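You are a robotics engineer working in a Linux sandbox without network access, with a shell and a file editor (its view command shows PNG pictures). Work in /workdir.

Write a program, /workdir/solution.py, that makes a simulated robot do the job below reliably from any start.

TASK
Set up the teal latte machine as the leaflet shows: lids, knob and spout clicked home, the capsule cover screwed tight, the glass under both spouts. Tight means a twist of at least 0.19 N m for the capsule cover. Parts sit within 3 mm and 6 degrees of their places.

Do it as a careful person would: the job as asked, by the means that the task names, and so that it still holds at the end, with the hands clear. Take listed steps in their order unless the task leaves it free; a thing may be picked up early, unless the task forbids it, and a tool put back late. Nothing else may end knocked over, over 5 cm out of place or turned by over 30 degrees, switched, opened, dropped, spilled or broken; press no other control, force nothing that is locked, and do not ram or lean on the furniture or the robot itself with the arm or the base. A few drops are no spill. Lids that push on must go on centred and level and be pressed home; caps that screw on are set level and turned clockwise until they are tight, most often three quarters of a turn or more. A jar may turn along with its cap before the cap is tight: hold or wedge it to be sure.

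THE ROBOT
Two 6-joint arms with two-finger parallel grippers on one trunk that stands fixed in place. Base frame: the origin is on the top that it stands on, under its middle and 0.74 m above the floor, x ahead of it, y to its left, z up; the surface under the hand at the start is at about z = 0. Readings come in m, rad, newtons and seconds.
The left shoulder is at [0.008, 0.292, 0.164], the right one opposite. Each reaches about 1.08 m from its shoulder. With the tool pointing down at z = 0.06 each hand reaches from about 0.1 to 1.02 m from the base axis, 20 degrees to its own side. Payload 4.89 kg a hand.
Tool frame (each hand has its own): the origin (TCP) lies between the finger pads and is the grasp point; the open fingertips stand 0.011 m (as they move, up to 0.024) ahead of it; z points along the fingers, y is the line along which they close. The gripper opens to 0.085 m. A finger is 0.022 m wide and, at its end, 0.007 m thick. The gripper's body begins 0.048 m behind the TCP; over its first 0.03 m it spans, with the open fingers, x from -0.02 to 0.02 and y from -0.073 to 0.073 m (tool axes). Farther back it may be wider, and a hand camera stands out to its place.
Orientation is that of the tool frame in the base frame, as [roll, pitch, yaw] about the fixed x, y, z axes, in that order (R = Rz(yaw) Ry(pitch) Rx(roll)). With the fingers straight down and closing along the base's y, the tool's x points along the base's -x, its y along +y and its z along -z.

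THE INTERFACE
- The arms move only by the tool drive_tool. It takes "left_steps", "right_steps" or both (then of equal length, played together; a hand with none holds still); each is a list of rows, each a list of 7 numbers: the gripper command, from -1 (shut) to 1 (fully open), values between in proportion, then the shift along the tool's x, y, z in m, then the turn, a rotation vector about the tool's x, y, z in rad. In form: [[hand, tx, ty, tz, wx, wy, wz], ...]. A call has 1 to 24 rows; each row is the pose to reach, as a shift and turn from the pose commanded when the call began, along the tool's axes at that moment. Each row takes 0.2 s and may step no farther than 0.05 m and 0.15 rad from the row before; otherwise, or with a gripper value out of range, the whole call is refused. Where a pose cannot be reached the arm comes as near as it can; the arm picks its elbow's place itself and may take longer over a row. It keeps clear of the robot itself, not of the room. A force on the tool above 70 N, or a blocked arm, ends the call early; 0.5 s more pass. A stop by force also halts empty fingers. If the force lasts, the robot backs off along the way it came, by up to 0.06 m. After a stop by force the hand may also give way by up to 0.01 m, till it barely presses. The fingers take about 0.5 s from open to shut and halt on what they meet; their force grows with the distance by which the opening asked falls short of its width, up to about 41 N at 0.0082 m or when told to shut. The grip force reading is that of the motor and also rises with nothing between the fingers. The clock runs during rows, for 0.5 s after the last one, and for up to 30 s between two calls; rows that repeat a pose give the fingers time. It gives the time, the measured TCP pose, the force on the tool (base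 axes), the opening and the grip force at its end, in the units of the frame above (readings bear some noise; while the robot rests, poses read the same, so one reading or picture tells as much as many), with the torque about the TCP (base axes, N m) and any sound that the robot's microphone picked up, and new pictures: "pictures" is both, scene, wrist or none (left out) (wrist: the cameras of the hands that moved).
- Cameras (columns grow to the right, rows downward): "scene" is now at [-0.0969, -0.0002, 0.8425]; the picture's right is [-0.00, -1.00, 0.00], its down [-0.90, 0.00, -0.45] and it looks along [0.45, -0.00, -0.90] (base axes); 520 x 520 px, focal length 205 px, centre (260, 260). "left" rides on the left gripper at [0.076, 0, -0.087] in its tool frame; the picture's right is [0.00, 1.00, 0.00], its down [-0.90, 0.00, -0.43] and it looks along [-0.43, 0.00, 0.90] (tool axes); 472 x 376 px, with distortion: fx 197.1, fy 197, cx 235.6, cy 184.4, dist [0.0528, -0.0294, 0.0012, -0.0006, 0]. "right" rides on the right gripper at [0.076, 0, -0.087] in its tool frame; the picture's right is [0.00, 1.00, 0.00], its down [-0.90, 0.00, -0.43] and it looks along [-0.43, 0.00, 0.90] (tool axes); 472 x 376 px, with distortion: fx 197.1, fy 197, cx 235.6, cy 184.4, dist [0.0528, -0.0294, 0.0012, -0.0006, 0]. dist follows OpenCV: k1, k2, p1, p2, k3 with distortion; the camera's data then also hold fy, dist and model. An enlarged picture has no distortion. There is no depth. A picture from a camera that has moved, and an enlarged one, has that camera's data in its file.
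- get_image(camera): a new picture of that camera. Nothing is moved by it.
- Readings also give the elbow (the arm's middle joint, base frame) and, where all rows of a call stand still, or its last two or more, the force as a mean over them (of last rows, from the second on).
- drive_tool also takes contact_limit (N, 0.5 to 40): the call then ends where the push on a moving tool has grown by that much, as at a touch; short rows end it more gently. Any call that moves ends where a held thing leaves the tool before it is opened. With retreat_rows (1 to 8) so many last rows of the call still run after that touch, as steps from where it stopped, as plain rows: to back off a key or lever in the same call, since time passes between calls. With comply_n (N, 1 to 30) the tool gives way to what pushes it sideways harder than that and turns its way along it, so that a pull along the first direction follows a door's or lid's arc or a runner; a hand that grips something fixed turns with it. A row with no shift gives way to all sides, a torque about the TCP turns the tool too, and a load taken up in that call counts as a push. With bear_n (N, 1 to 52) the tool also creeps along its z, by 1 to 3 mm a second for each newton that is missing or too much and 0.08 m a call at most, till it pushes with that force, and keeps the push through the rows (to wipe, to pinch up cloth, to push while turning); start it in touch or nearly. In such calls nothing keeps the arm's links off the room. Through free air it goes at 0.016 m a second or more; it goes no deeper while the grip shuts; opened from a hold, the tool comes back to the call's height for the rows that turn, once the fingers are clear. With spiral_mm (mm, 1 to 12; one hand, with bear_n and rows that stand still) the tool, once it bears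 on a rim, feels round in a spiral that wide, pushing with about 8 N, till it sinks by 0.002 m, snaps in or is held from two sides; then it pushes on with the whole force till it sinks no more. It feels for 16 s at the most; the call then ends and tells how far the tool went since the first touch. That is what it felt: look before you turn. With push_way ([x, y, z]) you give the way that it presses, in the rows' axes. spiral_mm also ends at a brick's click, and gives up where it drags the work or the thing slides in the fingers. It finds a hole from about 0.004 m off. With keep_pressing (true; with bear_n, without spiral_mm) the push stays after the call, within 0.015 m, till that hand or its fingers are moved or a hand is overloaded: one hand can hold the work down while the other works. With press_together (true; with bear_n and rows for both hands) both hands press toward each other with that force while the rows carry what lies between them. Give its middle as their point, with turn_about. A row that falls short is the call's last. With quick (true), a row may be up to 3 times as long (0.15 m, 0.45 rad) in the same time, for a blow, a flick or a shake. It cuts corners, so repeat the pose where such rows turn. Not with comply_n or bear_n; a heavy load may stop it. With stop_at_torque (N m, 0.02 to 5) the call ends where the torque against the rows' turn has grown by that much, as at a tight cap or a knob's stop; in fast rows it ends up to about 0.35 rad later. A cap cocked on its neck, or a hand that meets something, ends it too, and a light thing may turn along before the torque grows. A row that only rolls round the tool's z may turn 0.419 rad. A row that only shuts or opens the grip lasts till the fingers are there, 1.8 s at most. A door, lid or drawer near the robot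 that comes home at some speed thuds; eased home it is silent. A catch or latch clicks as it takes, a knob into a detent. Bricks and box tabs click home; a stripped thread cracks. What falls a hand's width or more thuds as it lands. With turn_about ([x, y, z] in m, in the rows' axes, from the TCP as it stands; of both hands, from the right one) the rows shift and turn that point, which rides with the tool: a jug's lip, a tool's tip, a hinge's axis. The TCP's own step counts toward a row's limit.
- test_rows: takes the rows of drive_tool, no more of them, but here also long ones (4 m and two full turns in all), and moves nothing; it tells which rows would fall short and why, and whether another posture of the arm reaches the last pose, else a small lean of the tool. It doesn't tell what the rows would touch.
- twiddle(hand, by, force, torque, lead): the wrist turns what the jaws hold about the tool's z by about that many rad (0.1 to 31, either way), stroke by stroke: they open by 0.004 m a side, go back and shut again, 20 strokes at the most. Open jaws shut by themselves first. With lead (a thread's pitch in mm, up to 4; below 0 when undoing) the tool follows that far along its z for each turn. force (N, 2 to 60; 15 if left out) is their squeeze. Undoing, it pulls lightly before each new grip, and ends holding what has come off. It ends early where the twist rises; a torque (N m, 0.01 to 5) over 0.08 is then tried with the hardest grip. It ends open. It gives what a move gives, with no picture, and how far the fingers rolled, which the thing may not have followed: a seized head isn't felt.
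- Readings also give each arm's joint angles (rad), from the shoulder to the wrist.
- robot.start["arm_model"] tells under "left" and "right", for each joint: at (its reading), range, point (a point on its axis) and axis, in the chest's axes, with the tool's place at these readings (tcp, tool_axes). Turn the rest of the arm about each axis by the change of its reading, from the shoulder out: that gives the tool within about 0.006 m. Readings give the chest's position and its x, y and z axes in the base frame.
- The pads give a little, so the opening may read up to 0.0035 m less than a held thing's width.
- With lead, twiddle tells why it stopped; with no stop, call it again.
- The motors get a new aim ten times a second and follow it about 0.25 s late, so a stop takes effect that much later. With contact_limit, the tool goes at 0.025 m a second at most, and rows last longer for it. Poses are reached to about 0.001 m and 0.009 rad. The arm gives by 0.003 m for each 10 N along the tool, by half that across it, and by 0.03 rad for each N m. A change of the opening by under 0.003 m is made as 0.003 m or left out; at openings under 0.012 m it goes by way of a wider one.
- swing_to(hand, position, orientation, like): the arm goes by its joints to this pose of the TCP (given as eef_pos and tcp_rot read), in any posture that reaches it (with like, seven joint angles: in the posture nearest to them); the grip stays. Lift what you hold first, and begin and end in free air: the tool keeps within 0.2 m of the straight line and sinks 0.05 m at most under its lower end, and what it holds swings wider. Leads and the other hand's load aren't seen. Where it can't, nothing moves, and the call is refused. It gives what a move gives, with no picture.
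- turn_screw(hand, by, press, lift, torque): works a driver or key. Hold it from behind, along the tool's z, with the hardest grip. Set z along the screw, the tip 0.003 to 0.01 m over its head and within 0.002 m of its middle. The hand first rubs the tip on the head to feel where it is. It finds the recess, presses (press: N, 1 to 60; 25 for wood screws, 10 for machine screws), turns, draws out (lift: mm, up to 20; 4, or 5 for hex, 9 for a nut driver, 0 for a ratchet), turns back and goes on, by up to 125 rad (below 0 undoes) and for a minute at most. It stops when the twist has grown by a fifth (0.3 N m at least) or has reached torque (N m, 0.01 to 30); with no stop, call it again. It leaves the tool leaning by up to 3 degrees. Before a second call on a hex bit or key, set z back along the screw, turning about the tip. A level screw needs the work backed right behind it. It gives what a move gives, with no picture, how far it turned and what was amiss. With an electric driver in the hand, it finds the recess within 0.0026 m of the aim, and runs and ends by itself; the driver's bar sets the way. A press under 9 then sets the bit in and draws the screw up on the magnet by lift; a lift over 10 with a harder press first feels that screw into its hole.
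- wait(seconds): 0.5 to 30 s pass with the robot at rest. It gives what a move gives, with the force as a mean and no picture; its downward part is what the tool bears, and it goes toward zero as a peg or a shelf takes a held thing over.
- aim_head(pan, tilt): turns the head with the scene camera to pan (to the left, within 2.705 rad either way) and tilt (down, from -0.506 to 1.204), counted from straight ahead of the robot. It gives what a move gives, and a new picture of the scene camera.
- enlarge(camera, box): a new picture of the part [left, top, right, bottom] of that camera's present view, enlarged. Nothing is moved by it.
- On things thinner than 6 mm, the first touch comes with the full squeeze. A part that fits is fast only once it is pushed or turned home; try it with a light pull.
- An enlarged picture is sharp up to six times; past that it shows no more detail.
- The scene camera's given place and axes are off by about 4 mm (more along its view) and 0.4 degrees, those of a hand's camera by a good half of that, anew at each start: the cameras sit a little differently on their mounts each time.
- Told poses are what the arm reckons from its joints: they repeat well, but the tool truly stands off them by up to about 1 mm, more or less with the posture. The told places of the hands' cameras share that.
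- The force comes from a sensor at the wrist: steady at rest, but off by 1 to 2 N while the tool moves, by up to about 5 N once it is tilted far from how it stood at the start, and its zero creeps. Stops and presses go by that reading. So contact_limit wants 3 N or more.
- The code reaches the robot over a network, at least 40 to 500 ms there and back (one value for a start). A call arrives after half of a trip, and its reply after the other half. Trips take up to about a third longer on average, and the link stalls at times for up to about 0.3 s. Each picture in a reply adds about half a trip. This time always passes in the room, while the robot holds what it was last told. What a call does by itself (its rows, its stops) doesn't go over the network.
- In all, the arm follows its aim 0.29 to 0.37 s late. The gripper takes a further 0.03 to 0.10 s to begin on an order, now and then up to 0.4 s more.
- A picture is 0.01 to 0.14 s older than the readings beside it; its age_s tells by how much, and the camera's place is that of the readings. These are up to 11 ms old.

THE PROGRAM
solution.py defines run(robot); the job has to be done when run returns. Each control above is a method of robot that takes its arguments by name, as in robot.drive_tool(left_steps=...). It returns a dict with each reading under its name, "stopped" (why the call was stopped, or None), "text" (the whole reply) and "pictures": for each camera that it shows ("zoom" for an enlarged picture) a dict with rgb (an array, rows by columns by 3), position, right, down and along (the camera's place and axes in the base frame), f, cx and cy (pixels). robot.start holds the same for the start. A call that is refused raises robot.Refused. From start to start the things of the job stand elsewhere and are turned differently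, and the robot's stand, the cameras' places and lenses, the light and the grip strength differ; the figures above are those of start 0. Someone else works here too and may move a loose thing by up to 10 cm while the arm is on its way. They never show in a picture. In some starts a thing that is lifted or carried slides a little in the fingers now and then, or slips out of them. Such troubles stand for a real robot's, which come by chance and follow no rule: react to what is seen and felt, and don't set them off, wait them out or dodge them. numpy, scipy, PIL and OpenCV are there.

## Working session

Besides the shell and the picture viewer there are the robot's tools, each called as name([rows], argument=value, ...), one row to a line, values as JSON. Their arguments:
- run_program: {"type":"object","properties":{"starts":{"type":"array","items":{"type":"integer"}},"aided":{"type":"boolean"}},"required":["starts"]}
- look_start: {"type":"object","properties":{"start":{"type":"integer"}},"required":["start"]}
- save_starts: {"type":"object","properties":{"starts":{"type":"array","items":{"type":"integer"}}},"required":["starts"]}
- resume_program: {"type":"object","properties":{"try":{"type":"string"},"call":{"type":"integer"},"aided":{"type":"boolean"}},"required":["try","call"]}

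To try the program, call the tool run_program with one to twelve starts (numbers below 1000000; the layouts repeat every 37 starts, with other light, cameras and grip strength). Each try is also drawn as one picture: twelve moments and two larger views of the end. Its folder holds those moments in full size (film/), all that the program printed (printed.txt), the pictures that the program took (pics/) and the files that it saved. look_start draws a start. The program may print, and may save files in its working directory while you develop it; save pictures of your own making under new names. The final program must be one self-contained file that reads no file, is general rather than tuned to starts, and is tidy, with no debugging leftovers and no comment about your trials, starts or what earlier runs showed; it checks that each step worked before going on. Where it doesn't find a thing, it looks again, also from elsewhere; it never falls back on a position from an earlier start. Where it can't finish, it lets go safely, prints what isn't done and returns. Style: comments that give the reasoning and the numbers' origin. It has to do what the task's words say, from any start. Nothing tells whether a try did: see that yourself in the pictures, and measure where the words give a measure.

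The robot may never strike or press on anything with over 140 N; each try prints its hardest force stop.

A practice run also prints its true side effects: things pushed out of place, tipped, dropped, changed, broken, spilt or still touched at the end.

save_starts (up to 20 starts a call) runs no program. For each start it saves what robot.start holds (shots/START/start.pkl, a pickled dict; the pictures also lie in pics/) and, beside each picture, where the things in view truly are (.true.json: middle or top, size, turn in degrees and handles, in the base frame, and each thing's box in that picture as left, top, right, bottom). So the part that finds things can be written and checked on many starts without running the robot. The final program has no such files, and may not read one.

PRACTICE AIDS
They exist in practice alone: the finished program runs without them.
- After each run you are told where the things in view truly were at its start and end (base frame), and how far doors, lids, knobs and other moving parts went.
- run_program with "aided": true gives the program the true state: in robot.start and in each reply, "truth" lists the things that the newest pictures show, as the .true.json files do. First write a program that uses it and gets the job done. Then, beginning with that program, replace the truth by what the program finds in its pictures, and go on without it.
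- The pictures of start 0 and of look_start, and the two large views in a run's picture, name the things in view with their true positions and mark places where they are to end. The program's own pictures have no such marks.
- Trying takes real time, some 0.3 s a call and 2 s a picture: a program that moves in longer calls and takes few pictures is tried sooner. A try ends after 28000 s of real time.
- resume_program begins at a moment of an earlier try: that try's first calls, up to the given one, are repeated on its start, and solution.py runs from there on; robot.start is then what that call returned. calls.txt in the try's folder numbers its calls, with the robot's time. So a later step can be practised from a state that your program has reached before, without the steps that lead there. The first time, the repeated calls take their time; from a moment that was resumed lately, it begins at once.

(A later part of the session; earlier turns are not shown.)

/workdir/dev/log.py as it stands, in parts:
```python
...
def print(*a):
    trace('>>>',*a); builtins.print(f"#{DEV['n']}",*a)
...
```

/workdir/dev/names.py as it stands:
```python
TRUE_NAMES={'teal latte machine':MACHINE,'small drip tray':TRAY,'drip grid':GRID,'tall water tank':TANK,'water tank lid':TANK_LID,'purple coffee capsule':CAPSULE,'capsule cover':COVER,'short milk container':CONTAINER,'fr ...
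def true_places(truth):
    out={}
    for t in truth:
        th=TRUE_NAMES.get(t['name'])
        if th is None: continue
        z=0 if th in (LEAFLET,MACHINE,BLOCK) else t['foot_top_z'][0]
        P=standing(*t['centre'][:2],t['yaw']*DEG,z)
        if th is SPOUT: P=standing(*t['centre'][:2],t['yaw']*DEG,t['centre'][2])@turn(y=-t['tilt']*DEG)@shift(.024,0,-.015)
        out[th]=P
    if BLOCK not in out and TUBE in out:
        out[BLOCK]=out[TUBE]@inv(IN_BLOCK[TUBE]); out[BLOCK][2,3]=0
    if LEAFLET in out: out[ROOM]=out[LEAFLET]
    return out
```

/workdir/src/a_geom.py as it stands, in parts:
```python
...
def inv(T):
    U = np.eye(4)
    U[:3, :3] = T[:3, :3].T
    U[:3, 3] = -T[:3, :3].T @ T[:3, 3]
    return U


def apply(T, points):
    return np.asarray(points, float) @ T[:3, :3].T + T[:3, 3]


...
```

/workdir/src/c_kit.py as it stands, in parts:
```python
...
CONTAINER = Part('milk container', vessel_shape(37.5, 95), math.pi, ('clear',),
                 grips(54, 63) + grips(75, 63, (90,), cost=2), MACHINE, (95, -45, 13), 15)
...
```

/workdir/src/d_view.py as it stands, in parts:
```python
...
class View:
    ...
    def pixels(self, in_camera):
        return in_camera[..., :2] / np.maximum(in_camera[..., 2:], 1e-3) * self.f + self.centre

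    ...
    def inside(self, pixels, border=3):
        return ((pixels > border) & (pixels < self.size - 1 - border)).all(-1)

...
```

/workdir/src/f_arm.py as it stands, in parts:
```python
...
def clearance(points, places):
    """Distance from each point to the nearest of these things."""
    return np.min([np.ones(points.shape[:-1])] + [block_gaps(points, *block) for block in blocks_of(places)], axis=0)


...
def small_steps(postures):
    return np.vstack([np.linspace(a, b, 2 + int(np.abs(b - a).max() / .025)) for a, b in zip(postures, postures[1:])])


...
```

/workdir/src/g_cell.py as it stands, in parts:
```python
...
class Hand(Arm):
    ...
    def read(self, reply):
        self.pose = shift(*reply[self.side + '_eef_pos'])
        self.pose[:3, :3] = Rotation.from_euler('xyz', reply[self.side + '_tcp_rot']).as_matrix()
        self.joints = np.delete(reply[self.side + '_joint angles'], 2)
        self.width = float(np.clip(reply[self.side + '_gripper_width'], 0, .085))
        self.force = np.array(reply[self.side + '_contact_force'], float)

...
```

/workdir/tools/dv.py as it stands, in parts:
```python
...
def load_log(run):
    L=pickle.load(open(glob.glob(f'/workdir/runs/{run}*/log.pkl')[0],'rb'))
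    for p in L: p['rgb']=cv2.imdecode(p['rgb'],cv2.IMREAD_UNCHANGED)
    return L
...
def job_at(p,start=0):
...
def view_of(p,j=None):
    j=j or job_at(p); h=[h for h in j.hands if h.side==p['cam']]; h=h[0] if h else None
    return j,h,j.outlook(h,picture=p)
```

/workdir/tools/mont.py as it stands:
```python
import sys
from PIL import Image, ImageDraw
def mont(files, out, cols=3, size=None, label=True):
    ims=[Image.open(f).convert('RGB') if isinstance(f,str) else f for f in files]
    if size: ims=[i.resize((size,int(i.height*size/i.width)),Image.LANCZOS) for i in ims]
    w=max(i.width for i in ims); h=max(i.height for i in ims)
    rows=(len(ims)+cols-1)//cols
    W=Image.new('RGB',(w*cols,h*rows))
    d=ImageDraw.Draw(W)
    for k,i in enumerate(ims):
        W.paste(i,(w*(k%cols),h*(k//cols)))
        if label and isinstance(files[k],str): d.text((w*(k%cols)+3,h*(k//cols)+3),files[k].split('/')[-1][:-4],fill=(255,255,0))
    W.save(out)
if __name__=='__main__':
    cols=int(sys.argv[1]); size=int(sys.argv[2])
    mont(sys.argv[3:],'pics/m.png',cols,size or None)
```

```bash
cd /workdir && for f in runs/01[0-6]_*/trace.txt; do echo -n "$(dirname $f | cut -c6-) "; grep -m1 " machine \[" $f | sed 's/.*vs truth//' | tr '\n' ' '; grep "calibrate machine met" $f | head -6 | awk '{printf "%s ", $5}'; echo; done
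```

```text
012_start37  [-3.28  1.77  0.  ] -0.1 
012_start41  [-4.96 -1.55  0.  ] -0.3 
012_start45  [0.46 1.17 0.  ] 0.1 
013_start74  [-0.9  -3.03  0.  ] -0.4 
013_start75  [ 4.89 -6.85  0.  ] 0.1 
013_start76  [-2.57  3.01  0.  ] 0.5 
013_start77  [-6.13  0.17  0.  ] 0.1 
013_start78  [2.94 5.76 0.  ] 0.2 
013_start79  [-1.09 -7.12  0.  ] 0.3 
013_start80  [-3.1  6.8  0. ] -0.1 
013_start81  [ 1.24 -2.3   0.  ] 0.4 
013_start82  [-0.22  1.27  0.  ] -0.4 
013_start83  [ 0.49 -5.58  0.  ] 0.0 
013_start84  [-0.34 -5.19  0.  ] -0.0 
013_start85  [-0.13 -2.42  0.  ] 0.4 
014_start74  [-0.9  -3.02  0.  ] -0.4 
014_start75  [ 4.89 -6.85  0.  ] 0.1 
014_start76  [-2.57  3.01  0.  ] 0.5 
014_start77  [-6.13  0.17  0.  ] 0.1 
014_start78  [2.95 5.76 0.  ] 0.2 
014_start79  [-1.09 -7.12  0.  ] 0.3 
014_start80  [-3.08  6.8   0.  ] -0.1 
014_start81  [ 1.24 -2.3   0.  ] 0.4 
014_start82  [-0.25  1.26  0.  ] -0.4 
014_start83  [ 0.48 -5.58  0.  ] 0.0 
014_start84  [-0.34 -5.19  0.  ] -0.0 
014_start85  [-0.13 -2.42  0.  ] 0.4 
015_start111  [-6.05 -4.33  0.  ] -0.5 0.77 0.73 0.77 0.75 0.72 0.78 
015_start112  [-1.64  1.19  0.  ] 0.2 0.68 0.66 0.69 0.75 0.70 0.78 
015_start114  [-2.51  1.35  0.  ] -0.5 0.73 0.70 0.66 0.75 0.67 0.77 
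015_start118  [4.22 4.58 0.  ] 0.6 0.69 0.66 0.62 0.74 0.66 0.73 
016_start148  [-1.29  8.39  0.  ] -0.3 0.72 0.69 0.72 0.75 0.71 0.77 
016_start149  [-2.02 -0.8   0.  ] -0.1 0.75 0.71 0.73 0.73 0.71 0.76 
016_start150  [8.54 6.06 0.  ] 0.1 0.71 0.68 0.65 0.73 0.68 0.75 
016_start151  [-4.44  3.63  0.  ] -0.3 0.72 0.72 0.70 0.69 0.65 0.72 
016_start152  [-7.84  2.54  0.  ] -0.1 0.70 0.72 0.66 0.69 0.65 0.72 
016_start153  [-2.94 -7.14  0.  ] 0.2 0.73 0.71 0.67 0.70 0.65 0.69 
016_start154  [4.79 3.45 0.  ] 0.2 0.73 0.75 0.72 0.75 0.68 0.77 
016_start155  [ 3.83 -3.03  0.  ] 0.0 0.75 0.71 0.67 0.73 0.70 0.78 
016_start156  [-0.54  1.33  0.  ] 0.1 0.72 0.69 0.72 0.74 0.68 0.77 
016_start157  [ -0.79 -12.35   0.  ] -0.6 0.67 0.60 0.70 0.72 0.67 0.69 
016_start158  [-0.03 -1.58  0.  ] -0.1 0.76 0.73 0.75 0.73 0.71 0.75 
016_start159  [15.2   0.67  0.  ] 0.1 0.42 0.30 0.31 0.40 0.31 0.37 
```

```bash
cd /workdir && sed -n 308,400p runs/016_start159/trace.txt | cut -c1-170; echo ......; sed -n 835,900p runs/016_start159/trace.txt | cut -c1-170
```

```text
#117 t=304 == calibrate right
#117 t=304 == go_and_see right machine    
#120 t=312 == go_and_see right machine    
#122 t=316 == go_and_see right machine    
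    #124 calibrate machine met 0.73 moved [-0.13  0.06 -0.01] [-0.08  0.    0.08] vs truth [ 0.02  0.08 -0.  ] 0.3
    #124 calibrate machine met 0.69 moved [ 0.07 -0.17  0.2 ] [ 0.01 -0.   -0.07] vs truth [ 0.23 -0.15  0.2 ] 0.1
    #124 calibrate machine met 0.78 moved [-0.02 -0.05 -0.09] [ 0.01 -0.04 -0.07] vs truth [ 0.14 -0.03 -0.09] 0.1
    mount [-2.26  0.08 -1.73] [-0.14 -0.03 -0.1 ] machine vs truth [0.15 0.02 0.  ] 0.2 leaflet vs truth [34.87  7.61  0.  ] -0.4
    mount [0.85 0.23 1.84] [-0.27 -0.09  0.04] machine vs truth [0.15 0.02 0.  ] 0.2 leaflet vs truth [21.95  5.02 -1.71] -0.2
#126 t=326 == go_and_see left capsule  
    #128 identify capsule -> 0.71 capsule [218.12  12.08   0.  ] lean 0 vs truth [0.12 0.08 0.  ] -0.0
    #129 identify frothing lid -> 0.78 frothing lid [ 450.06 -251.95    0.  ] lean 0 vs truth [0.06 0.05 0.  ] 0.4
    #130 identify capsule cover -> 0.64 capsule cover [262.21 125.29   0.  ] lean 0 vs truth [-0.79  0.29  0.  ] 10.0
    #131 identify capsule cover -> 0.64 capsule cover [262.28 125.26   0.  ] lean 0 vs truth [-0.72  0.26  0.  ] 9.6
#131 t=332 == go_and_see left tank lid  
    #133 identify tank lid -> 0.76 tank lid [264.27 478.86   0.  ] lean 0 vs truth [-0.73 -0.14  0.  ] 0.3
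    #134 identify glass -> 0.68 glass [527.83 411.61   0.  ] lean 0 vs truth [ 1.83 -1.39  0.  ] -0.0
    #135 identify glass -> 0.68 glass [527.55 411.88   0.  ] lean 0 vs truth [ 1.55 -1.12  0.  ] -0.0
#135 t=345 == go_and_see left drip grid  
    #137 identify drip grid -> 0.82 drip grid [157.53 297.31   0.  ] lean 0 vs truth [-1.47 -0.69  0.  ] -0.4
    #138 identify milk container -> 0.70 milk container [ 443.03 -107.24    0.  ] lean 0 vs truth [0.03 0.76 0.  ] -0.0
#138 t=356 == go_and_see right froth knob  
    #141 identify froth knob -> 0.69 froth knob [165.51 -26.06   0.  ] lean 0 vs truth [ 0.51 -0.06  0.  ] 0.0
    #142 identify water tank -> 0.66 water tank [345.59 340.77   0.  ] lean 0 vs truth [-0.41 -0.23  0.  ] 0.1
    #143 identify water tank -> 0.67 water tank [345.57 340.8    0.  ] lean 0 vs truth [-0.43 -0.2   0.  ] -0.1
    #144 identify drip tray -> 0.63 drip tray [428.07 465.32   0.  ] lean 0 vs truth [0.07 0.32 0.  ] 0.4
    #145 identify drip tray -> 0.60 drip tray [428.07 465.25   0.  ] lean 0 vs truth [0.07 0.25 0.  ] 0.4
#145 t=371 == go_and_see right drying block  
    #147 identify drying block -> 0.75 drying block [ 321.   -157.44    0.  ] lean 0 vs truth [-0.   -0.44  0.  ] -0.1
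#147 t=383 == go_and_see right suction tube  
    #149 identify suction tube -> 0.76 suction tube [ 328.22 -203.04    6.04] lean 0 vs truth [ 0.22 -0.04  0.04] 0.0
#149 t=386 == go_and_see right milk spout  
    #151 identify milk spout -> 0.73 milk spout [ 320.39 -156.91   23.94] lean 3 vs truth [-0.49 -0.46 -0.34] -0.6
#151 t=393 == detour drip tray
#151 t=393 == take capsule cover [left cost 2.4 tilt 0 w 55 BENCH]
    #155 measure capsule cover met 0.72 moved [ 0.47  0.08 -0.07] [ 0.02 -0.   -9.18] vs truth [-0.25  0.35 -0.07] 0.4
    #158 measure capsule cover met 0.79 moved [ 0.29  0.53 -0.4 ] [-0.01 -0.01 -1.13] vs truth [ 0.04  0.88 -0.4 ] -0.7
    #164 measure_load capsule cover met 0.72 moved [ 0.02  0.2  -0.13] [ 0.03  0.02 -0.01] vs truth [0.64 0.46 0.37] -0.7
    #165 review right machine met 0.60 moved 0.7 
    #166 review left capsule met 0.81 moved 1.7 
    #167 review right frothing lid met 0.93 moved 0.3 
    #168 review scene tank lid met 0.29 moved 3.9 DOUBT
#168 t=421 == lose tank lid 
    #169 review scene drip grid met 0.17 moved 3.8 DOUBT
#169 t=421 == lose drip grid 
    #170 review right milk container met 0.88 moved 0.8 
    #171 review scene froth knob met 0.27 moved 2.6 DOUBT
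#171 t=421 == lose froth knob 
    #172 review right drying block met 0.96 moved 0.7 
#172 t=421 == go_and_see right tank lid  
#173 t=429 == go_and_see left tank lid  
    #175 identify tank lid -> 0.73 tank lid [263.63 480.4    0.  ] lean 0 vs truth [-1.37  1.4   0.  ] 0.3
    #176 identify drip grid -> 0.80 drip grid [157.71 297.73   0.  ] lean 0 vs truth [-1.29 -0.27  0.  ] -0.3
#176 t=435 == go_and_see right froth knob  
    #179 identify froth knob -> 0.71 froth knob [165.14 -25.91   0.  ] lean 0 vs truth [0.14 0.09 0.  ] -0.0
#179 t=449 == hand_on capsule cover [left cost 2.4 tilt 0 w 55 BENCH] 
#180 t=455 == set_down left 
    #183 measure_load capsule cover met 0.75 moved [-0.05  0.05 -0.23] [ 0.04 -0.03  0.03] vs truth [ 0.56  0.69 -0.46] -0.9
    #185 t=468 drive_tool left p=[119.7 139.7  32.6] F=[-0.6 -0.3  1.3] M=[ 0.05 -0.12  0.02] w=54.7 ff=35.9 stopped in row 9 (left hand): TOUCH
    #188 review right machine met 0.60 moved 0.8 
    #189 review scene capsule met 0.19 moved 2.1 DOUBT
#189 t=472 == lose capsule 
    #190 review right frothing lid met 0.91 moved 0.1 
    #191 review scene glass met 0.77 moved 13.4 DOUBT
#191 t=472 == lose glass 
    #192 review right milk container met 0.90 moved 1.1 
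    #193 review scene water tank met 0.17 moved 4.3 DOUBT
#193 t=472 == lose water tank 
    #194 review right drying block met 0.95 moved 0.7 
    #195 review scene froth knob met 0.24 moved 2.9 DOUBT
#195 t=472 == lose froth knob 
    #196 review left capsule cover met 0.85 moved 0.3 
#196 t=472 == go_and_see left capsule  
    #198 identify capsule -> 0.69 capsule [217.92  12.53   0.  ] lean 0 vs truth [-0.08  0.53  0.  ] -0.0
#198 t=479 == go_and_see left glass  
    #200 identify glass -> 0.72 glass [526.6 413.9   0. ] lean 0 vs truth [0.6 0.9 0. ] -0.0
#200 t=485 == go_and_see left water tank  
    #202 identify water tank -> 0.71 water tank [346.76 341.15   0.  ] lean 0 vs truth [0.76 0.15 0.  ] -0.0
#202 t=489 == go_and_see right froth knob  
    #205 identify froth knob -> 0.70 froth knob [165.02 -26.33   0.  ] lean 0 vs truth [ 0.02 -0.33  0.  ] 0.0
#205 t=499 == take drip tray [left cost 4.4 tilt 12 w 56]
    #209 measure drip tray met 0.83 moved [-0.07 -0.25 -0.25] [-0.03  0.01  0.09] vs truth [ 0.01 -0.   -0.25] 0.5
    #212 measure drip tray met 0.80 moved [0.15 0.39 0.08] [ 0.    0.01 -0.08] vs truth [0.15 0.4  0.08] 0.4
    #219 measure_load drip tray met 0.72 moved [-0.22  1.52 -1.  ] [ 3.8  -0.02 -0.09] vs truth [-1.9   2.74  4.17] -0.0
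    #220 review right machine met 0.60 moved 1.1 
    #221 review right frothing lid met 0.91 moved 0.3 
    #222 review right milk container met 0.90 moved 1.4 
    #223 review right drying block met 0.95 moved 1.0 
    #224 review scene capsule cover met 0.26 moved 2.3 DOUBT
#224 t=526 == lose capsule cover 
    #225 review scene capsule met 0.17 moved 1.7 DOUBT
#225 t=526 == lose capsule 
    #226 review scene glass met 0.76 moved 14.1 DOUBT
......
    #802 identify machine -> 0.42 machine [405.66 103.48   0.  ] lean 0 vs truth [-0.34  1.48  0.  ] 0.1
    #803 identify machine -> 0.41 machine [405.62 103.48   0.  ] lean 0 vs truth [-0.38  1.48  0.  ] 0.1
#803 t=1637 == go_and_see right patch  
    #807 search 2 rests, 1 views, 0.9 s
#807 t=1668 == go_and_see right patch  
    #809 search 2 rests, 1 views, 0.1 s
#809 t=1674 == go_and_see right patch  
    #811 search 2 rests, 1 views, 1.7 s
        0.41 machine [406.35 102.4    0.  ] lean 0 vs truth [0.35 0.4  0.  ] 0.2
    #812 search 2 rests, 1 views, 1.5 s
#812 t=1678 == go_and_see right patch  
#812 t=1678 == go_and_see left patch  
    #815 search 2 rests, 1 views, 0.0 s
#815 t=1689 == go_and_see right patch  
    #818 search 2 rests, 1 views, 0.0 s
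#818 t=1696 == go_and_see right patch  
    #820 search 2 rests, 1 views, 0.0 s
#820 t=1699 == go_and_see right patch  
    #822 search 2 rests, 1 views, 0.0 s
#822 t=1704 == go_and_see right patch  
    #824 search 2 rests, 1 views, 0.0 s
    #825 search 2 rests, 1 views, 0.1 s
#825 t=1709 == go_and_see right patch  
    #827 search 2 rests, 1 views, 0.1 s
#827 t=1715 == go_and_see right patch  
    #830 search 2 rests, 1 views, 0.0 s
    #831 search 2 rests, 1 views, 0.0 s
#831 t=1724 == go_and_see right patch  
#831 t=1724 == go_and_see left patch  
    #834 search 2 rests, 1 views, 0.1 s
#834 t=1735 == go_and_see right patch  
    #837 search 2 rests, 1 views, 0.0 s
#837 t=1745 == go_and_see right patch  
    #839 search 2 rests, 1 views, 0.0 s
#839 t=1748 == go_and_see right patch  
#839 t=1748 == go_and_see left patch  
    #843 search 2 rests, 1 views, 0.0 s
#843 t=1761 == go_and_see right patch  
    #847 search 2 rests, 1 views, 0.1 s
>>> Trouble: the machine is nowhere to be seen.
#847 t=1774 == back_off
    #848 review scene drying block met 0.27 moved 1.5 DOUBT
#848 t=1774 == lose drying block 
#848 t=1774 == go_and_see right drying block  
    #851 identify drying block -> 0.68 drying block [ 320.97 -157.81    0.  ] lean 0 vs truth [-0.03  0.19  0.  ] -0.5
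#853 t=1788 == tiles
    #859 search 2 rests, 7 views, 6.3 s
        0.57 machine [417.81 102.59   0.  ] lean 0 vs truth [11.81  0.59  0.  ] 0.1
        0.38 machine [418.04 102.56   0.  ] lean 0 vs truth [12.04  0.56  0.  ] -180.0
        0.34 machine [418.42  93.71   0.  ] lean 0 vs truth [12.42 -8.29  0.  ] -179.9
    #860 identify machine -> 0.43 machine [406.41 102.76   0.  ] lean 0 vs truth [0.41 0.76 0.  ] 0.2
    #861 identify machine -> 0.43 machine [406.66 103.02   0.  ] lean 0 vs truth [0.66 1.02 0.  ] 0.1
    #862 identify machine -> 0.43 machine [406.52 102.93   0.  ] lean 0 vs truth [0.52 0.93 0.  ] 0.1
    #863 identify machine -> 0.42 machine [406.44 102.91   0.  ] lean 0 vs truth [0.44 0.91 0.  ] 0.2
#863 t=1788 == go_and_see right patch  
    #865 search 2 rests, 1 views, 1.4 s
    #866 search 2 rests, 1 views, 1.6 s
#866 t=1812 == go_and_see right patch  
    #868 search 2 rests, 1 views, 1.3 s
#868 t=1820 == go_and_see right patch  
    #870 search 2 rests, 1 views, 1.5 s
        0.37 machine [540.59  51.56   0.  ] lean 0 vs truth [134.59 -50.44   0.  ] -90.3
#870 t=1824 == go_and_see right patch  
    #872 search 2 rests, 1 views, 0.0 s
#872 t=1832 == go_and_see right patch  
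    #874 search 2 rests, 1 views, 0.0 s
```

```bash
cd /workdir && grep -n "TRUTH\|Trouble\|SABO\|Giving" runs/016_start149/trace.txt | cut -c1-200 | head -40; grep -n -B8 -A6 "TRUTH MOVED milk container" runs/016_start149/trace.txt | cut -c1-200 | head -50; cat dev/sabo.py dev/cases1.py
```

```text
59:>>> TRUTH MOVED short milk container [0.242, -0.334, 0.048] -> [0.253, -0.345, 0.048] tilt 0
67:>>> TRUTH MOVED purple coffee capsule [0.449, -0.221, 0.013] -> [0.448, -0.214, 0.013] tilt 0
133:>>> TRUTH MOVED capsule cover [0.48, 0.459, 0.027] -> [0.475, 0.459, 0.028] tilt 90
174:>>> Trouble: the capsule cover does not show where it was.
224:>>> TRUTH MOVED capsule cover [0.477, 0.46, 0.028] -> [0.484, 0.434, 0.022] tilt 147
227:>>> Trouble: the fingers did not meet the capsule cover.
273:>>> Trouble: no free way for the right hand.
301:>>> TRUTH MOVED capsule cover [0.481, 0.459, 0.029] -> [0.473, 0.46, 0.027] tilt 90
403:>>> Trouble: no free way for the left hand.
412:>>> Trouble: no free way for the left hand.
LAYOUT_M={0: [0.373, -0.061], 1: [0.397, -0.015], 2: [0.357, 0.035], 3: [0.373, 0.084], 4: [0.345, 0.083], 5: [0.407, 0.072], 6: [0.395, 0.083], 7: [0.385, 0.027], 8: [0.306, -0.015], 9: [0.421, -0.066], 10: [0.351, -0.01], 11: [0.406, 0.102]}

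def _layout():
    c=DEV['truth']['teal latte machine']['centre'][:2]
    return min(LAYOUT_M,key=lambda i:norm(np.subtract(LAYOUT_M[i],c)))
def _spill(job,hand,tilt):
    part=hand.load[0]; trace(f"#{DEV['n']} == SPILL {part.name} {tilt}")
    for spot in itertools.islice(job.spots(part,hand.load_pose,part.falls[0][0]),0,None,8):
        tools=[]
        for z in (.06,.09,.12,.16):
            for yaw in range(0,360,30):
                for s in (1,-1):
                    T=tool_at((*spot[:2,3],z),yaw*DEG,s*min(tilt,130)*DEG,hand.width); q=hand.solve(T)[0]
                    if np.isfinite(q).all() and job.space(hand).gaps(q,.085,hand.load)[0]>.012: tools.append((z*30+np.abs(q-hand.joints).sum()*.3-lean_of(T@hand.load[1]),q))
        for _,q in sorted(tools,key=lambda t:t[0])[:12]:
            if job.route(hand,q) is not None:
                job.travel(hand,q)
                job.robot.drive_tool(**{hand.side+'_steps':[[1,0,0,0,0,0,0]]*5})
                job.drive(hand,[hand.pose]*3)
                return
    trace('no way to spill')
_take=Job.take
def _take_and_spill(self,plan):
    _take(self,plan)
    tilt=DEV['spill'].pop(plan.part,None)
    if tilt: _spill(self,plan.hand,tilt)
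Job.take=_take_and_spill
def _rest(part,att):
    p=copy.copy(part); p.falls=[]; Part.may_fall(p,[att],[]); return p.falls[0][0]
def _lay_plan(job,part,att):
    old=part.grips; part.grips=old+part.fallen_grips+(grips(43,13.5,(90,),(60,-60,68,-68))+grips(55,6.5,(0,),(60,-60,68,-68)) if part is TANK_LID else [])
    try: return job.aside(part,bool,_rest(part,att))
    finally: part.grips=old
def _lay(job,part,atts):
    for att in atts:
        job.survey(part); trace(f"#{DEV['n']} == LAY {part.name} {att}")
        plan=_lay_plan(job,part,att)
        if not plan and fallen(job.places[part]):
            plan=next(filter(None,(job.aside(part,lambda places:(s:=copy.copy(job),setattr(s,'places',places),_lay_plan(s,part,att))[2],r) for r,_ in part.falls if abs(lean_of(r)-lean_of(job.places[part]))<.1)),None)
            if plan: job.take(plan); job.hand_on(plan,0); job.survey(part); plan=_lay_plan(job,part,att)
        if not plan: print('cannot lay',part.name,att); return
        job.take(plan); job.hand_on(plan,0)
    job.hunches=[]; job.dropped.add(part); job.lose(part,standing(*plan.spot[:2,3]+(.04,.03),0)); job.retire(*job.hands)
    job.call('get_image',camera='scene'); t=[t for n,t in DEV['truth'].items() if TRUE_NAMES.get(n) is part][0]
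    print('LAID',part.name,t['centre'],t.get('tilt'))
def _run(robot):
    order,DEV['spill']=CASES.get(_layout(),(PARTS,{})); DEV['spill']=dict(DEV['spill'])
    job=Job(robot)
    for part in order:
        if part.host is MACHINE or part.host in job.seated:
            try:
                if isinstance(DEV['spill'].get(part),list):
                    try: _lay(job,part,DEV['spill'].pop(part))
                    except Trouble as trouble: print('while laying:',trouble); job.wind_up()
                job.install(part)
            except Trouble as trouble:
                print(f'Giving up: {trouble}.'); job.wind_up()
            except Exception:
                trace(traceback.format_exc()); builtins.print(traceback.format_exc()[-500:]); job.wind_up()
    job.wind_up()
    print('Not fitted:',[part.name for part in order if part not in job.seated])
MILK=[CONTAINER,FROTHING_LID,TUBE,KNOB,SPOUT]
SIDE,HEAD=(0,90,0),(0,180,0)
CASES={0:(MILK,{KNOB:[SIDE],SPOUT:[(90,0,4.3)]}),
 1:([CAPSULE,COVER],{CAPSULE:[(0,105.7,0)],COVER:[(0,90,45)]}),
 2:(MILK[:2]+[SPOUT],{FROTHING_LID:[SIDE],SPOUT:60}),
 3:(MILK,{KNOB:[SIDE,HEAD],SPOUT:[(-90,0,-4.3)]}),
 4:([CAPSULE,COVER],{CAPSULE:[(0,105.7,0),HEAD],COVER:[(0,90,90),(0,150,90)]}),
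 5:([TRAY,GRID,GLASS],{GLASS:[(0,86,0)],TRAY:[(90,0,0)]}),
 6:([TANK,TANK_LID,CONTAINER],{TANK_LID:[(112,0,0)],CONTAINER:[SIDE]}),
 7:([TRAY,GRID,GLASS],{GLASS:[(0,86,0),HEAD],GRID:[(105,0,0)]}),
 8:(MILK,{FROTHING_LID:[SIDE,(180,0,0)],TUBE:60,SPOUT:60}),
 9:([TRAY,TANK,TANK_LID],{TRAY:[(90,0,0),(180,0,0)],TANK:[SIDE],TANK_LID:80}),
}
```

```bash
cd /workdir && sed -n 40,72p runs/016_start149/trace.txt | cut -c1-200; sed -n 262,280p runs/016_start149/trace.txt | cut -c1-200;  sed -n 392,420p runs/016_start149/trace.txt | cut -c1-200; sed -n 36,46p runs/016_start149/calls.txt | cut -c1-200
```

```text
    #21 calibrate machine met 0.76 moved [ 0.08 -0.01 -0.08] [ 0.01 -0.04 -0.01] vs truth [-0.34 -0.12 -0.14] 0.0
    mount [-0.57  1.25 -0.04] [-0.15 -0.1  -0.13] machine vs truth [-0.41 -0.11 -0.06] 0.0 leaflet vs truth [-4.02 -1.47  0.  ] -0.3
    mount [-0.54 -1.47 -1.84] [ 0.06  0.   -0.12] machine vs truth [-0.41 -0.11 -0.06] 0.0 leaflet vs truth [-5.58 -0.19  0.34] -0.2
#23 t=69 == go_and_see right frothing lid  
    #25 identify frothing lid -> 0.82 frothing lid [220.55 -77.27   0.  ] lean 0 vs truth [-0.45  0.73  0.  ] -0.5
#25 t=76 == go_and_see right milk container  
    #27 identify milk container -> 0.69 milk container [ 241.24 -333.51    0.  ] lean 0 vs truth [-0.76  0.49  0.  ] -0.8
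#27 t=82 == go_and_see left glass  
    #31 identify glass -> 0.57 glass [222.19 138.11   0.  ] lean 0 vs truth [-0.81  0.11  0.  ] -0.0
    #32 identify drip grid -> 0.72 drip grid [137.13 123.64   0.  ] lean 0 vs truth [-0.87  0.64  0.  ] 0.2
    #33 identify capsule cover -> 0.64 capsule cover [265.85 238.77   0.  ] lean 0 vs truth [ 0.85 -0.23  0.  ] -0.1
    #34 identify drying block -> 0.76 drying block [ 338.89 -252.68    0.  ] lean 0 vs truth [-0.11 -0.68  0.  ] -0.2
#34 t=100 == go_and_see right suction tube  
    #38 identify suction tube -> 0.77 suction tube [ 342.2  -299.06    6.04] lean 0 vs truth [ 0.2  -0.06  0.04] 0.0
#38 t=122 == go_and_see right milk spout  
    #40 identify milk spout -> 0.70 milk spout [ 338.24 -250.99   23.94] lean 3 vs truth [-0.49  0.7  -0.34] -0.2
    #41 identify water tank -> 0.67 water tank [337.49 422.15   0.  ] lean 0 vs truth [0.49 1.15 0.  ] -0.5
    #42 identify drip tray -> 0.70 drip tray [399.56 209.32   0.  ] lean 0 vs truth [-0.44 -0.68  0.  ] 0.3
#42 t=129 == go_and_see right froth knob  
>>> TRUTH MOVED short milk container [0.242, -0.334, 0.048] -> [0.253, -0.345, 0.048] tilt 0
    #44 identify froth knob -> 0.80 froth knob [ 343.41 -415.95    0.  ] lean 0 vs truth [-0.59  1.05  0.  ] 0.0
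    #45 identify capsule -> 0.53 capsule [ 448.71 -221.47    0.  ] lean 0 vs truth [-0.29 -0.47  0.  ] 0.0
    #46 identify tank lid -> 0.72 tank lid [510.04 302.38   0.  ] lean 0 vs truth [ 1.04 -0.62  0.  ] 0.2
#46 == LAY capsule (0, 105.7, 0)
#46 t=139 == take capsule [right cost 5.1 tilt -60 w 26 BENCH]
    #50 measure capsule met 0.85 moved [-0.56 -0.84  0.05] [0.   0.   0.01] vs truth [-0.85 -1.31  0.05] 0.0
    #53 measure capsule met 0.84 moved [ 0.23  0.32 -0.09] [ 0.01 -0.   -0.  ] vs truth [-0.63 -1.   -0.09] -0.0
>>> TRUTH MOVED purple coffee capsule [0.449, -0.221, 0.013] -> [0.448, -0.214, 0.013] tilt 0
#56 t=167 == lose capsule 
>>> while laying: the fingers did not meet the capsule
#56 t=167 == wind_up
#56 t=167 == back_off
#57 t=172 == back_off
#269 t=735 == lose capsule cover 
    #270 review left machine met 0.64 moved 1.0 
    #271 review scene glass met 0.75 moved 2.4 
    #272 review right drip grid met 0.90 moved 1.5 
    #273 review right drip tray met 0.72 moved 1.2 
    #274 review scene froth knob met 0.60 moved 1.4 
    #275 review scene milk container met 0.81 moved 0.2 
    #276 identify capsule cover -> 0.80 capsule cover [279.65 270.36  42.11] lean 150 vs truth [-0.35 12.36 54.11] 1.9
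#276 t=735 == detour capsule cover
#276 t=735 == righting capsule cover
#276 t=735 == take capsule cover [left cost 4.5 tilt 60 w 55 BENCH]
>>> Trouble: no free way for the right hand.
#276 t=735 == back_off
    #278 review left machine met 0.68 moved 1.0 
    #279 review scene glass met 0.80 moved 2.6 
    #280 review right drip grid met 0.91 moved 1.7 
    #281 review left water tank met 0.82 moved 0.4 
    #282 review left drip tray met 0.76 moved 0.0 
    #283 review scene froth knob met 0.62 moved 1.6 
#421 t=1138 == set_down right 
    #424 measure_load capsule cover met 0.76 moved [-0.06 -0.03 -0.14] [-0.   -0.06  0.  ] vs truth [-1.17  0.48 -0.92] 0.2
    #426 t=1177 drive_tool right p=[287.2 258.   35.1] F=[ 1.2 -0.8  0.5] M=[ 0.13  0.13 -0.02] w=54.4 ff=36.6 stopped in row 8 (right hand): TOUCH
#428 t=1183 == lose capsule cover 
    #429 review left machine met 0.74 moved 1.3 
    #430 review left frothing lid met 0.91 moved 2.3 
    #431 review left glass met 0.81 moved 1.2 
    #432 review left drip grid met 0.92 moved 1.1 
    #433 review left water tank met 0.81 moved 1.4 
    #434 identify capsule cover -> 0.67 capsule cover [280.73 260.06   0.  ] lean 0 vs truth [-0.27  0.06  0.  ] -0.3
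#434 t=1183 == take capsule cover [right cost 2.3 tilt 0 w 55]
>>> Trouble: no free way for the left hand.
#434 t=1183 == back_off
    #436 review left machine met 0.65 moved 0.4 
    #437 review left frothing lid met 0.90 moved 2.4 
    #438 review left glass met 0.82 moved 1.1 
    #439 review left drip grid met 0.92 moved 1.1 
    #440 review left water tank met 0.81 moved 1.5 
    #441 review left capsule cover met 0.90 moved 0.9 
#441 t=1194 == take capsule cover [right cost 4.3 tilt 0 w 55]
>>> Trouble: no free way for the left hand.
#441 t=1194 == back_off
    #442 review left machine met 0.65 moved 0.5 
    #443 review left frothing lid met 0.91 moved 2.3 
    #444 review left glass met 0.82 moved 1.2 
    #445 review left drip grid met 0.92 moved 1.1 
    #446 review left water tank met 0.80 moved 1.4 
    #447 review left capsule cover met 0.91 moved 1.0 
#447 t=1194 == take capsule cover [left cost 6.5 tilt 0 w 55]
36 119.0 s drive_tool
37 121.7 s drive_tool
38 122.2 s enlarge
39 128.8 s drive_tool
40 129.3 s enlarge
41 131.4 s enlarge
42 134.1 s enlarge
43 138.7 s drive_tool
44 139.2 s enlarge
45 141.0 s enlarge
46 142.6 s enlarge
```

```bash
cd /workdir && cat > dev/t70.py <<'E'
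exec(open('/workdir/tools/dv.py').read())
L=load_log('016_start149')
for p in L:
    if 22<=p['n']<=46: print(p['n'],p['cam'],p['hands']['right']['joints'],p['hands']['right']['pose'][:3,3], p['truth'].get('short milk container',{}).get('centre'), 'short milk container' in p['seen'])
a=[p for p in L if p['n']==42][0]; b=[p for p in L if p['n']==44][0]
j=job_at(a); h=j.hands[1]
way=small_steps([a['hands']['right']['joints'],b['hands']['right']['joints']])
P,links=h.links(way)
g=clearance(links,{CONTAINER:j.places[CONTAINER]})-h.RADII
print(g.min(0)*1e3)
E
python3 dev/t70.py; cat runs/016_start149/printed.txt | tail -30 | cut -c1-300; ls runs/016_start149
```

```text
23 scene [-0.   -0.25  1.7   1.45  1.57 -0.  ] [ 0.44 -0.29  0.38] [0.242, -0.334, 0.048] True
25 right [ 0.44 -0.39  2.01  1.53  1.35 -1.92] [ 0.26 -0.12  0.3 ] [0.242, -0.334, 0.048] True
27 right [-0.52 -0.65  2.    1.13  1.51 -2.88] [ 0.28 -0.38  0.33] [0.242, -0.334, 0.048] True
31 left [-0.   -0.25  1.7   1.45  1.57  0.  ] [ 0.44 -0.29  0.38] [0.242, -0.334, 0.048] True
32 left [-0.   -0.25  1.7   1.45  1.57  0.  ] [ 0.44 -0.29  0.38] [0.242, -0.334, 0.048] True
33 left [-0.   -0.25  1.7   1.45  1.57  0.  ] [ 0.44 -0.29  0.38] [0.242, -0.334, 0.048] True
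34 right [-0.   -0.25  1.7   1.45  1.57  0.  ] [ 0.44 -0.29  0.38] [0.242, -0.334, 0.048] True
38 right [-0.05 -0.53  1.94  1.44  1.57 -0.05] [ 0.34 -0.3   0.35] [0.242, -0.334, 0.048] True
40 right [-0.2  -0.58  2.05  1.42  1.34 -1.78] [ 0.34 -0.28  0.32] [0.242, -0.334, 0.048] True
41 left [-0.2  -0.58  2.05  1.42  1.34 -1.78] [ 0.34 -0.28  0.32] [0.242, -0.334, 0.048] True
42 left [-0.2  -0.58  2.05  1.42  1.34 -1.78] [ 0.34 -0.28  0.32] [0.242, -0.334, 0.048] True
44 right [-0.84 -0.55  2.07  1.35  1.41 -2.42] [ 0.34 -0.47  0.29] [0.253, -0.345, 0.048] True
45 right [-0.84 -0.55  2.07  1.35  1.41 -2.42] [ 0.34 -0.47  0.29] [0.253, -0.345, 0.048] True
46 left [-0.84 -0.55  2.07  1.35  1.41 -2.42] [ 0.34 -0.47  0.29] [0.253, -0.345, 0.048] True
[ 80.36  80.61  98.97  48.22  20.     8.3   78.95 138.45 197.95 257.46 317.05 376.92 426.88 433.28 443.07 454.95 451.42 434.49 423.56 419.03 419.8  420.89 425.19 416.78
 410.52 407.36 404.89 428.71 389.63 360.42]
#43 TRUTH MOVED short milk container [0.242, -0.334, 0.048] -> [0.253, -0.345, 0.048] tilt 0
#55 TRUTH MOVED purple coffee capsule [0.449, -0.221, 0.013] -> [0.448, -0.214, 0.013] tilt 0
#56 while laying: the fingers did not meet the capsule
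#136 TRUTH MOVED capsule cover [0.48, 0.459, 0.027] -> [0.475, 0.459, 0.028] tilt 90
#139 LAID capsule cover [0.475, 0.459, 0.028] 90
#165 Trouble: the capsule cover does not show where it was.
#226 TRUTH MOVED capsule cover [0.477, 0.46, 0.028] -> [0.484, 0.434, 0.022] tilt 147
#227 Trouble: the fingers did not meet the capsule cover.
#276 Trouble: no free way for the right hand.
#312 TRUTH MOVED capsule cover [0.481, 0.459, 0.029] -> [0.473, 0.46, 0.027] tilt 90
#434 Trouble: no free way for the left hand.
#441 Trouble: no free way for the left hand.
#481 Not fitted: []
off: 10
calls 482 time 1381 cpu 133
calls.txt
film
film.png
fits
log.pkl
pics
printed.txt
solution.py
trace.txt
```

```bash
cd /workdir && cat > dev/t71.py <<'E'
exec(open('/workdir/tools/dv.py').read())
import sys
L=load_log('016_start159')
# pictures by hand cameras that show a shoulder
out=[]
for p in L:
    if p['kind']!='zoom' or p['cam']=='scene': continue
    j,h,v=view_of(p)
    for g in j.hands:
        P,links=g.links(g.joints); c=apply(inv(v.pose),links[0,3:6])
        if (c[:,2]>.1).all() and v.inside(v.pixels(c),20).all(): out.append((c[2,2],p['n'],p['cam'],g.side,v.f))
print(sorted(out)[:20])
E
python3 dev/t71.py; ls runs/016_start149/film | head -20
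```

```text
[]
00_0s.png
01_57s.png
02_82s.png
03_129s.png
04_206s.png
05_310s.png
06_401s.png
07_562s.png
08_834s.png
09_1121s.png
10_1246s.png
11_1382s.png
```

View /workdir/runs/016_start149/film.png

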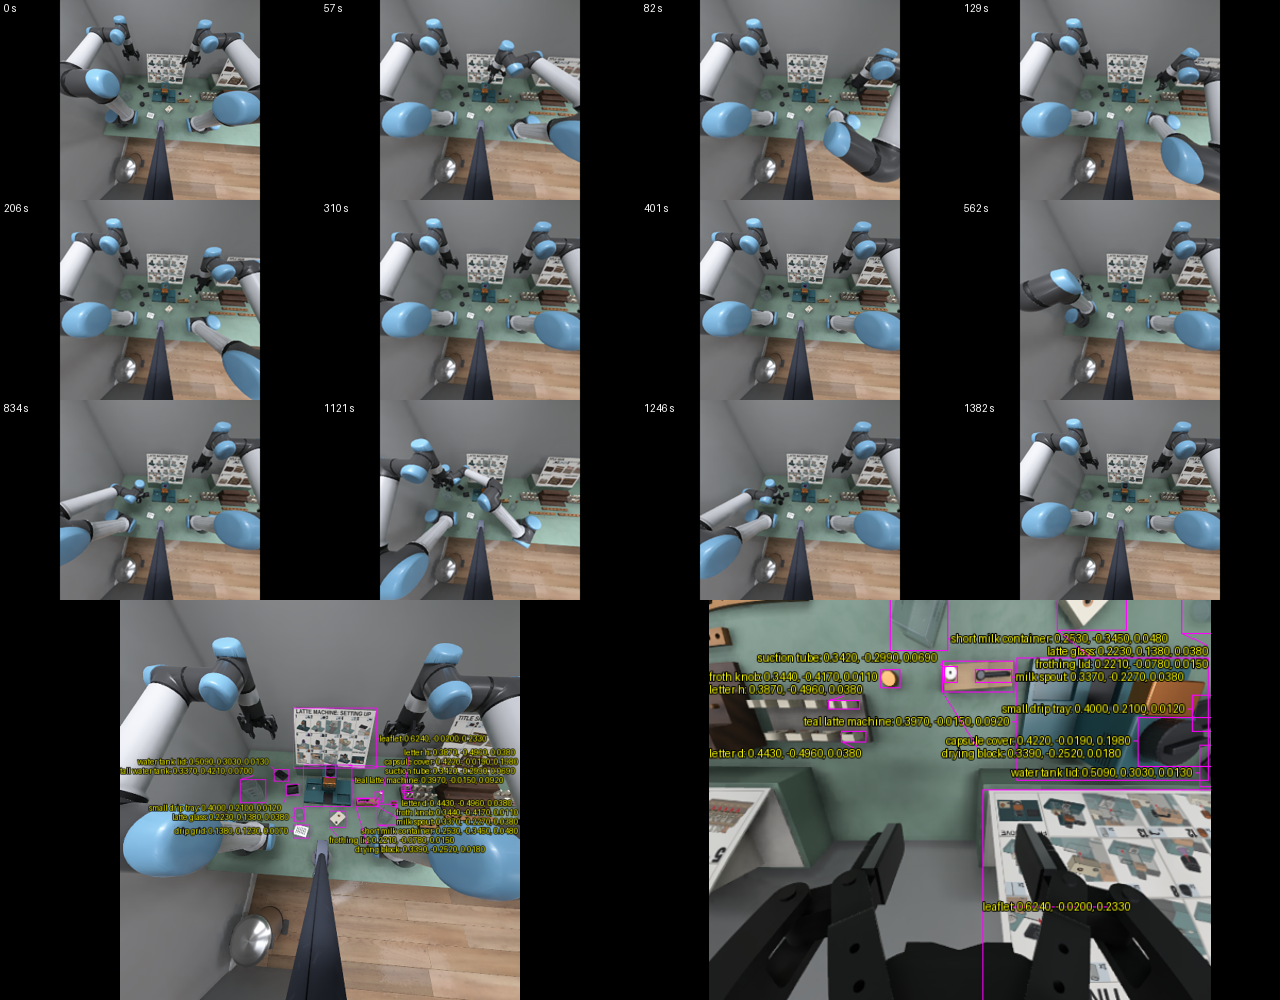

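```bash
cd /workdir && for s in 150 156 157; do echo "=== $s"; cat runs/016_start$s/printed.txt | cut -c1-170 | uniq -f1 -c | head -40; done
```

```text
=== 150
      1 #103 while laying: the fingers met something on their way down to the frothing lid
      3 #177 Trouble: the milk spout does not show where it was.
      1 #238 Trouble: the milk spout has slipped out of the fingers.
      6 #245 Trouble: no free way for the left hand.
      1 #344 TRUTH MOVED milk spout [0.401, -0.218, 0.006] -> [0.431, -0.144, 0.006] tilt 90
      1 #345 Trouble: the fingers did not meet the milk spout.
      1 #403 Trouble: the right hand was stopped in row 3 (right hand): the force on the tool changed by as much as was asked.
      1 #420 TRUTH MOVED milk spout [0.402, -0.214, 0.006] -> [0.415, -0.151, 0.006] tilt 90
      1 #421 Trouble: the fingers did not meet the milk spout.
      1 #486 TRUTH MOVED milk spout [0.4, -0.22, 0.006] -> [0.425, -0.151, 0.006] tilt 90
      1 #487 Trouble: the fingers did not meet the milk spout.
      1 #509 Giving up: the milk spout could not be fitted.
      1 #509 Not fitted: ['milk spout']
      1 off: 10
      1 calls 510 time 1023 cpu 153
=== 156
      1 #89 TRUTH MOVED frothing lid [0.32, -0.34, 0.015] -> [0.364, -0.418, 0.015] tilt 0
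      1 #91 while laying: the frothing lid does not show where it was
      3 #123 Trouble: the frothing lid has slipped out of the fingers.
      1 #248 Trouble: the suction tube has slipped out of the fingers.
      1 #384 Trouble: the milk spout has slipped out of the fingers.
     29 #386 Trouble: no free way for the left hand.
      1 #442 Giving up: the milk spout could not be fitted.
      2 #442 Trouble: no free way for the left hand.
      1 #442 Not fitted: ['milk spout']
      1 off: 8
      1 calls 443 time 820 cpu 201
=== 157
      1 #75 while laying: no free way for the left hand
      1 #225 TRUTH MOVED small drip tray [0.16, 0.143, 0.038] -> [0.16, 0.139, 0.037] tilt 90
      1 #335 Trouble: no free way for the left hand.
      1 #350 Trouble: the drip tray has slipped out of the fingers.
     15 #366 Trouble: no free way for the right hand.
      1 #534 Giving up: the drip tray could not be fitted.
      1 #569 LAID water tank [0.441, 0.401, 0.043] 90
      1 #675 Trouble: the tank lid has slipped out of the fingers.
      1 #763 Not fitted: ['drip tray']
      1 off: 10
      1 calls 764 time 1225 cpu 480
```

```bash
cd /workdir && grep -v "review " runs/016_start156/trace.txt | awk '/#91 /,/#23[0-9] /' | cut -c1-210 | head -75; echo ....; grep -v "review " runs/016_start156/trace.txt | awk '/== take milk spout/,/#390 /' | cut -c1-210 | head -30
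```

```text
#91 t=194 == lose frothing lid 
    #91 measure frothing lid met 0.06 moved [-0.7  -0.73 -0.05] [ 0.    0.   -0.06] vs truth [-44.64  77.59  -0.05] -0.1
>>> while laying: the frothing lid does not show where it was
#91 t=194 == wind_up
#91 t=194 == back_off
#92 t=198 == back_off
    #103 identify frothing lid -> 0.11 frothing lid [ 337.38 -353.96    0.  ] lean 0 vs truth [-26.62  64.04   0.  ] -120.4
#104 t=211 == tiles
    #110 search 2 rests, 7 views, 2.9 s
        0.76 frothing lid [ 365.29 -419.21    0.  ] lean 0 vs truth [ 1.29 -1.21  0.  ] -0.1
        0.56 frothing lid [ 365.34 -419.26    0.  ] lean 0 vs truth [ 1.34 -1.26  0.  ] 180.0
        0.37 frothing lid [ 357.51 -437.85    0.  ] lean 0 vs truth [ -6.49 -19.85   0.  ] -179.8
        0.34 frothing lid [ 370.9  -432.83    0.  ] lean 0 vs truth [  6.9  -14.83   0.  ] 90.1
        0.33 frothing lid [ 358.41 -435.36    0.  ] lean 0 vs truth [ -5.59 -17.36   0.  ] 180.0
        0.33 frothing lid [ 357.47 -438.      0.  ] lean 0 vs truth [ -6.53 -20.     0.  ] 0.2
        0.33 frothing lid [ 371.47 -404.91    0.  ] lean 0 vs truth [ 7.47 13.09  0.  ] -0.0
    #111 identify frothing lid -> 0.74 frothing lid [ 364.2  -417.67    0.  ] lean 0 vs truth [0.2  0.33 0.  ] 0.1
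#111 t=211 == take frothing lid [right cost 2.8 tilt 0 w 55]
    #114 measure frothing lid met 0.94 moved [ 0.34 -0.33 -0.19] [0.01 0.04 0.09] vs truth [ 0.54  0.   -0.19] 0.2
    #117 measure frothing lid met 0.90 moved [-0.35  0.13 -0.09] [0.   0.03 0.03] vs truth [ 0.19  0.13 -0.09] 0.3
#123 t=249 == lose frothing lid 
    #123 t=251 drive_tool right p=[ 363.9 -417.6   75. ] F=[-0.4  0.2 -0.6] M=[-0.03 -0.07  0.  ] w=44.7 ff=0.0 stopped in row 7 (right hand): the held thing left the tool; the commanded pose is now the measure
>>> Trouble: the frothing lid has slipped out of the fingers.
#123 t=251 == back_off
    #133 identify frothing lid -> 0.80 frothing lid [ 364.54 -421.94    0.  ] lean 0 vs truth [-0.46  0.06  0.  ] -0.4
#133 t=255 == take frothing lid [right cost 3.7 tilt 0 w 55]
    #137 measure frothing lid met 0.93 moved [ 0.13  0.45 -0.29] [-0.01 -0.04 -0.01] vs truth [-0.34  0.51 -0.29] -0.4
    #140 measure frothing lid met 0.87 moved [ 0.07  0.21 -0.18] [-0.01 -0.07  0.01] vs truth [-0.27  0.73 -0.18] -0.4
    #147 measure_load frothing lid met 0.87 moved [-0.38 -0.02 -0.15] [-0.03 -0.13  0.09] vs truth [-0.41  0.24  0.05] 0.2
#155 t=283 == hand_on frothing lid [right cost 3.7 tilt 0 w 55] 
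#155 t=283 == put frothing lid [right cost 2.0 tilt 0 w 55]
#156 t=283 == lose frothing lid 
    #156 t=289 drive_tool right p=[ 368.2 -400.3  118.7] F=[ 0.  -0.3 -0.3] M=[ 0.05 -0.02 -0.01] w=44.7 ff=0.1 stopped in row 4 (right hand): the held thing left the tool; the commanded pose is now the measure
>>> Trouble: the frothing lid has slipped out of the fingers.
#156 t=289 == back_off
    #166 identify frothing lid -> 0.80 frothing lid [ 356.51 -404.69    0.  ] lean 0 vs truth [0.51 0.31 0.  ] 0.1
#166 t=292 == take frothing lid [right cost 5.4 tilt -15 w 55]
    #170 measure frothing lid met 0.94 moved [-0.23 -0.54 -0.04] [0.   0.01 0.08] vs truth [ 0.27 -0.23 -0.04] 0.2
    #173 measure frothing lid met 0.93 moved [-0.1   0.09  0.16] [ 0.    0.02 -0.04] vs truth [ 0.17 -0.15  0.16] 0.2
#176 t=313 == lose frothing lid 
    #176 t=316 drive_tool right p=[ 357.4 -401.    68.4] F=[ 0.   0.3 -1.3] M=[-0.08  0.01  0.  ] w=44.7 ff=0.0 stopped in row 5 (right hand): the held thing left the tool; the commanded pose is now the measure
>>> Trouble: the frothing lid has slipped out of the fingers.
#176 t=316 == back_off
    #186 identify frothing lid -> 0.80 frothing lid [ 354.45 -409.94    0.  ] lean 0 vs truth [0.45 0.06 0.  ] -0.1
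#186 t=320 == take frothing lid [left cost 5.4 tilt 0 w 55]
    #191 measure frothing lid met 0.90 moved [1.17 1.32 0.51] [-0.01 -0.06 -0.43] vs truth [1.62 1.37 0.51] -0.5
    #194 measure frothing lid met 0.84 moved [0.13 0.   0.75] [-0.   -0.08 -0.01] vs truth [1.75 1.4  0.75] -0.5
    #200 measure_load frothing lid met 0.82 moved [-0.3   0.02  0.59] [-0.03 -0.25 -0.12] vs truth [0.96 0.44 0.69] -0.1
#207 t=409 == hand_on frothing lid [left cost 5.4 tilt 0 w 55] 
#207 t=409 == put frothing lid [left cost 1.0 tilt 0 w 55]
    #211 measure_load frothing lid met 0.87 moved [-0.03 -0.01  0.02] [-0.05 -0.07 -0.09] vs truth [1.22 0.48 0.11] -0.2
    #212 whole met 0.57 x [-1.28  0.66  0.15  0.01 -0.01 -0.81]
    #212 measure_seat milk container met 0.80 moved [ 0.78  0.2  -0.03] [-0.01  0.01  0.21] vs truth [0.03 1.21 0.75] -0.8
    #215 t=435 drive_tool left p=[ 265.5 -110.2  130.9] F=[0.5 0.2 1.8] M=[-0.09  0.06  0.  ] w=55.1 ff=41.0 stopped in row 9 (left hand): TOUCH
    frothing lid: load - goal [ 0.29 -0.18  0.77] F=[0.5 0.2 1.8]
    #216 t=437 drive_tool left p=[ 265.7 -110.5  130.7] F=[-0.4  1.5  7.9] M=[-0.15  0.01  0.01] w=55.1 ff=40.7 
    #217 t=439 drive_tool left p=[ 265.7 -110.4  130.6] F=[-1.   0.1 12.3] M=[-0.12  0.05  0.05] w=55.1 ff=41.3 
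    #218 t=441 drive_tool left p=[ 265.8 -110.5  130.5] F=[-2.   0.8 19.7] M=[-0.02  0.07  0.09] w=55.1 ff=40.8 
    #219 t=442 drive_tool left p=[ 265.5 -110.5  129.3] F=[-3.6  3.1 24.9] M=[-0.02  0.09  0.13] w=55.1 ff=41.0 heard: snap
    #220 t=445 drive_tool left p=[ 265.3 -110.4  129.5] F=[ 0.4 -0.1  0.9] M=[-0.21  0.01  0.04] w=55.1 ff=41.3 
#222 t=449 == finish left frothing lid 
    #223 check frothing lid met 0.90 moved [-0.   -0.42 -0.62] [-0.18 -0.24 -0.26] vs truth [0.11 0.84 0.13] -0.1
#233 t=449 == take suction tube [right cost 2.4 tilt -15 w 16]
....
#366 t=726 == take milk spout [left cost 4.3 tilt 0 w 16]
    #371 measure milk spout met 0.91 moved [1.15 0.32 0.  ] [ 0.15 -0.06 -1.03] vs truth [ 1.11 -0.02 -0.31] -0.7
    #374 measure milk spout met 0.91 moved [-0.   -0.11  0.07] [-0.13  0.06  0.28] vs truth [ 1.11 -0.13 -0.24] -0.4
    #381 measure_load milk spout met 0.90 moved [0.22 0.03 0.05] [ 0.02  0.02 -0.21] vs truth [ 0.86 -0.14  0.24] -0.5
#381 == SPILL milk spout 60
#384 t=815 == lose milk spout 
>>> Trouble: the milk spout has slipped out of the fingers.
#384 t=820 == back_off
#386 t=820 == go_and_see right milk spout  
>>> Trouble: no free way for the left hand.
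#386 t=820 == back_off
#388 t=820 == go_and_see right milk spout  
>>> Trouble: no free way for the left hand.
#388 t=820 == back_off
#390 t=820 == go_and_see right milk spout  
```

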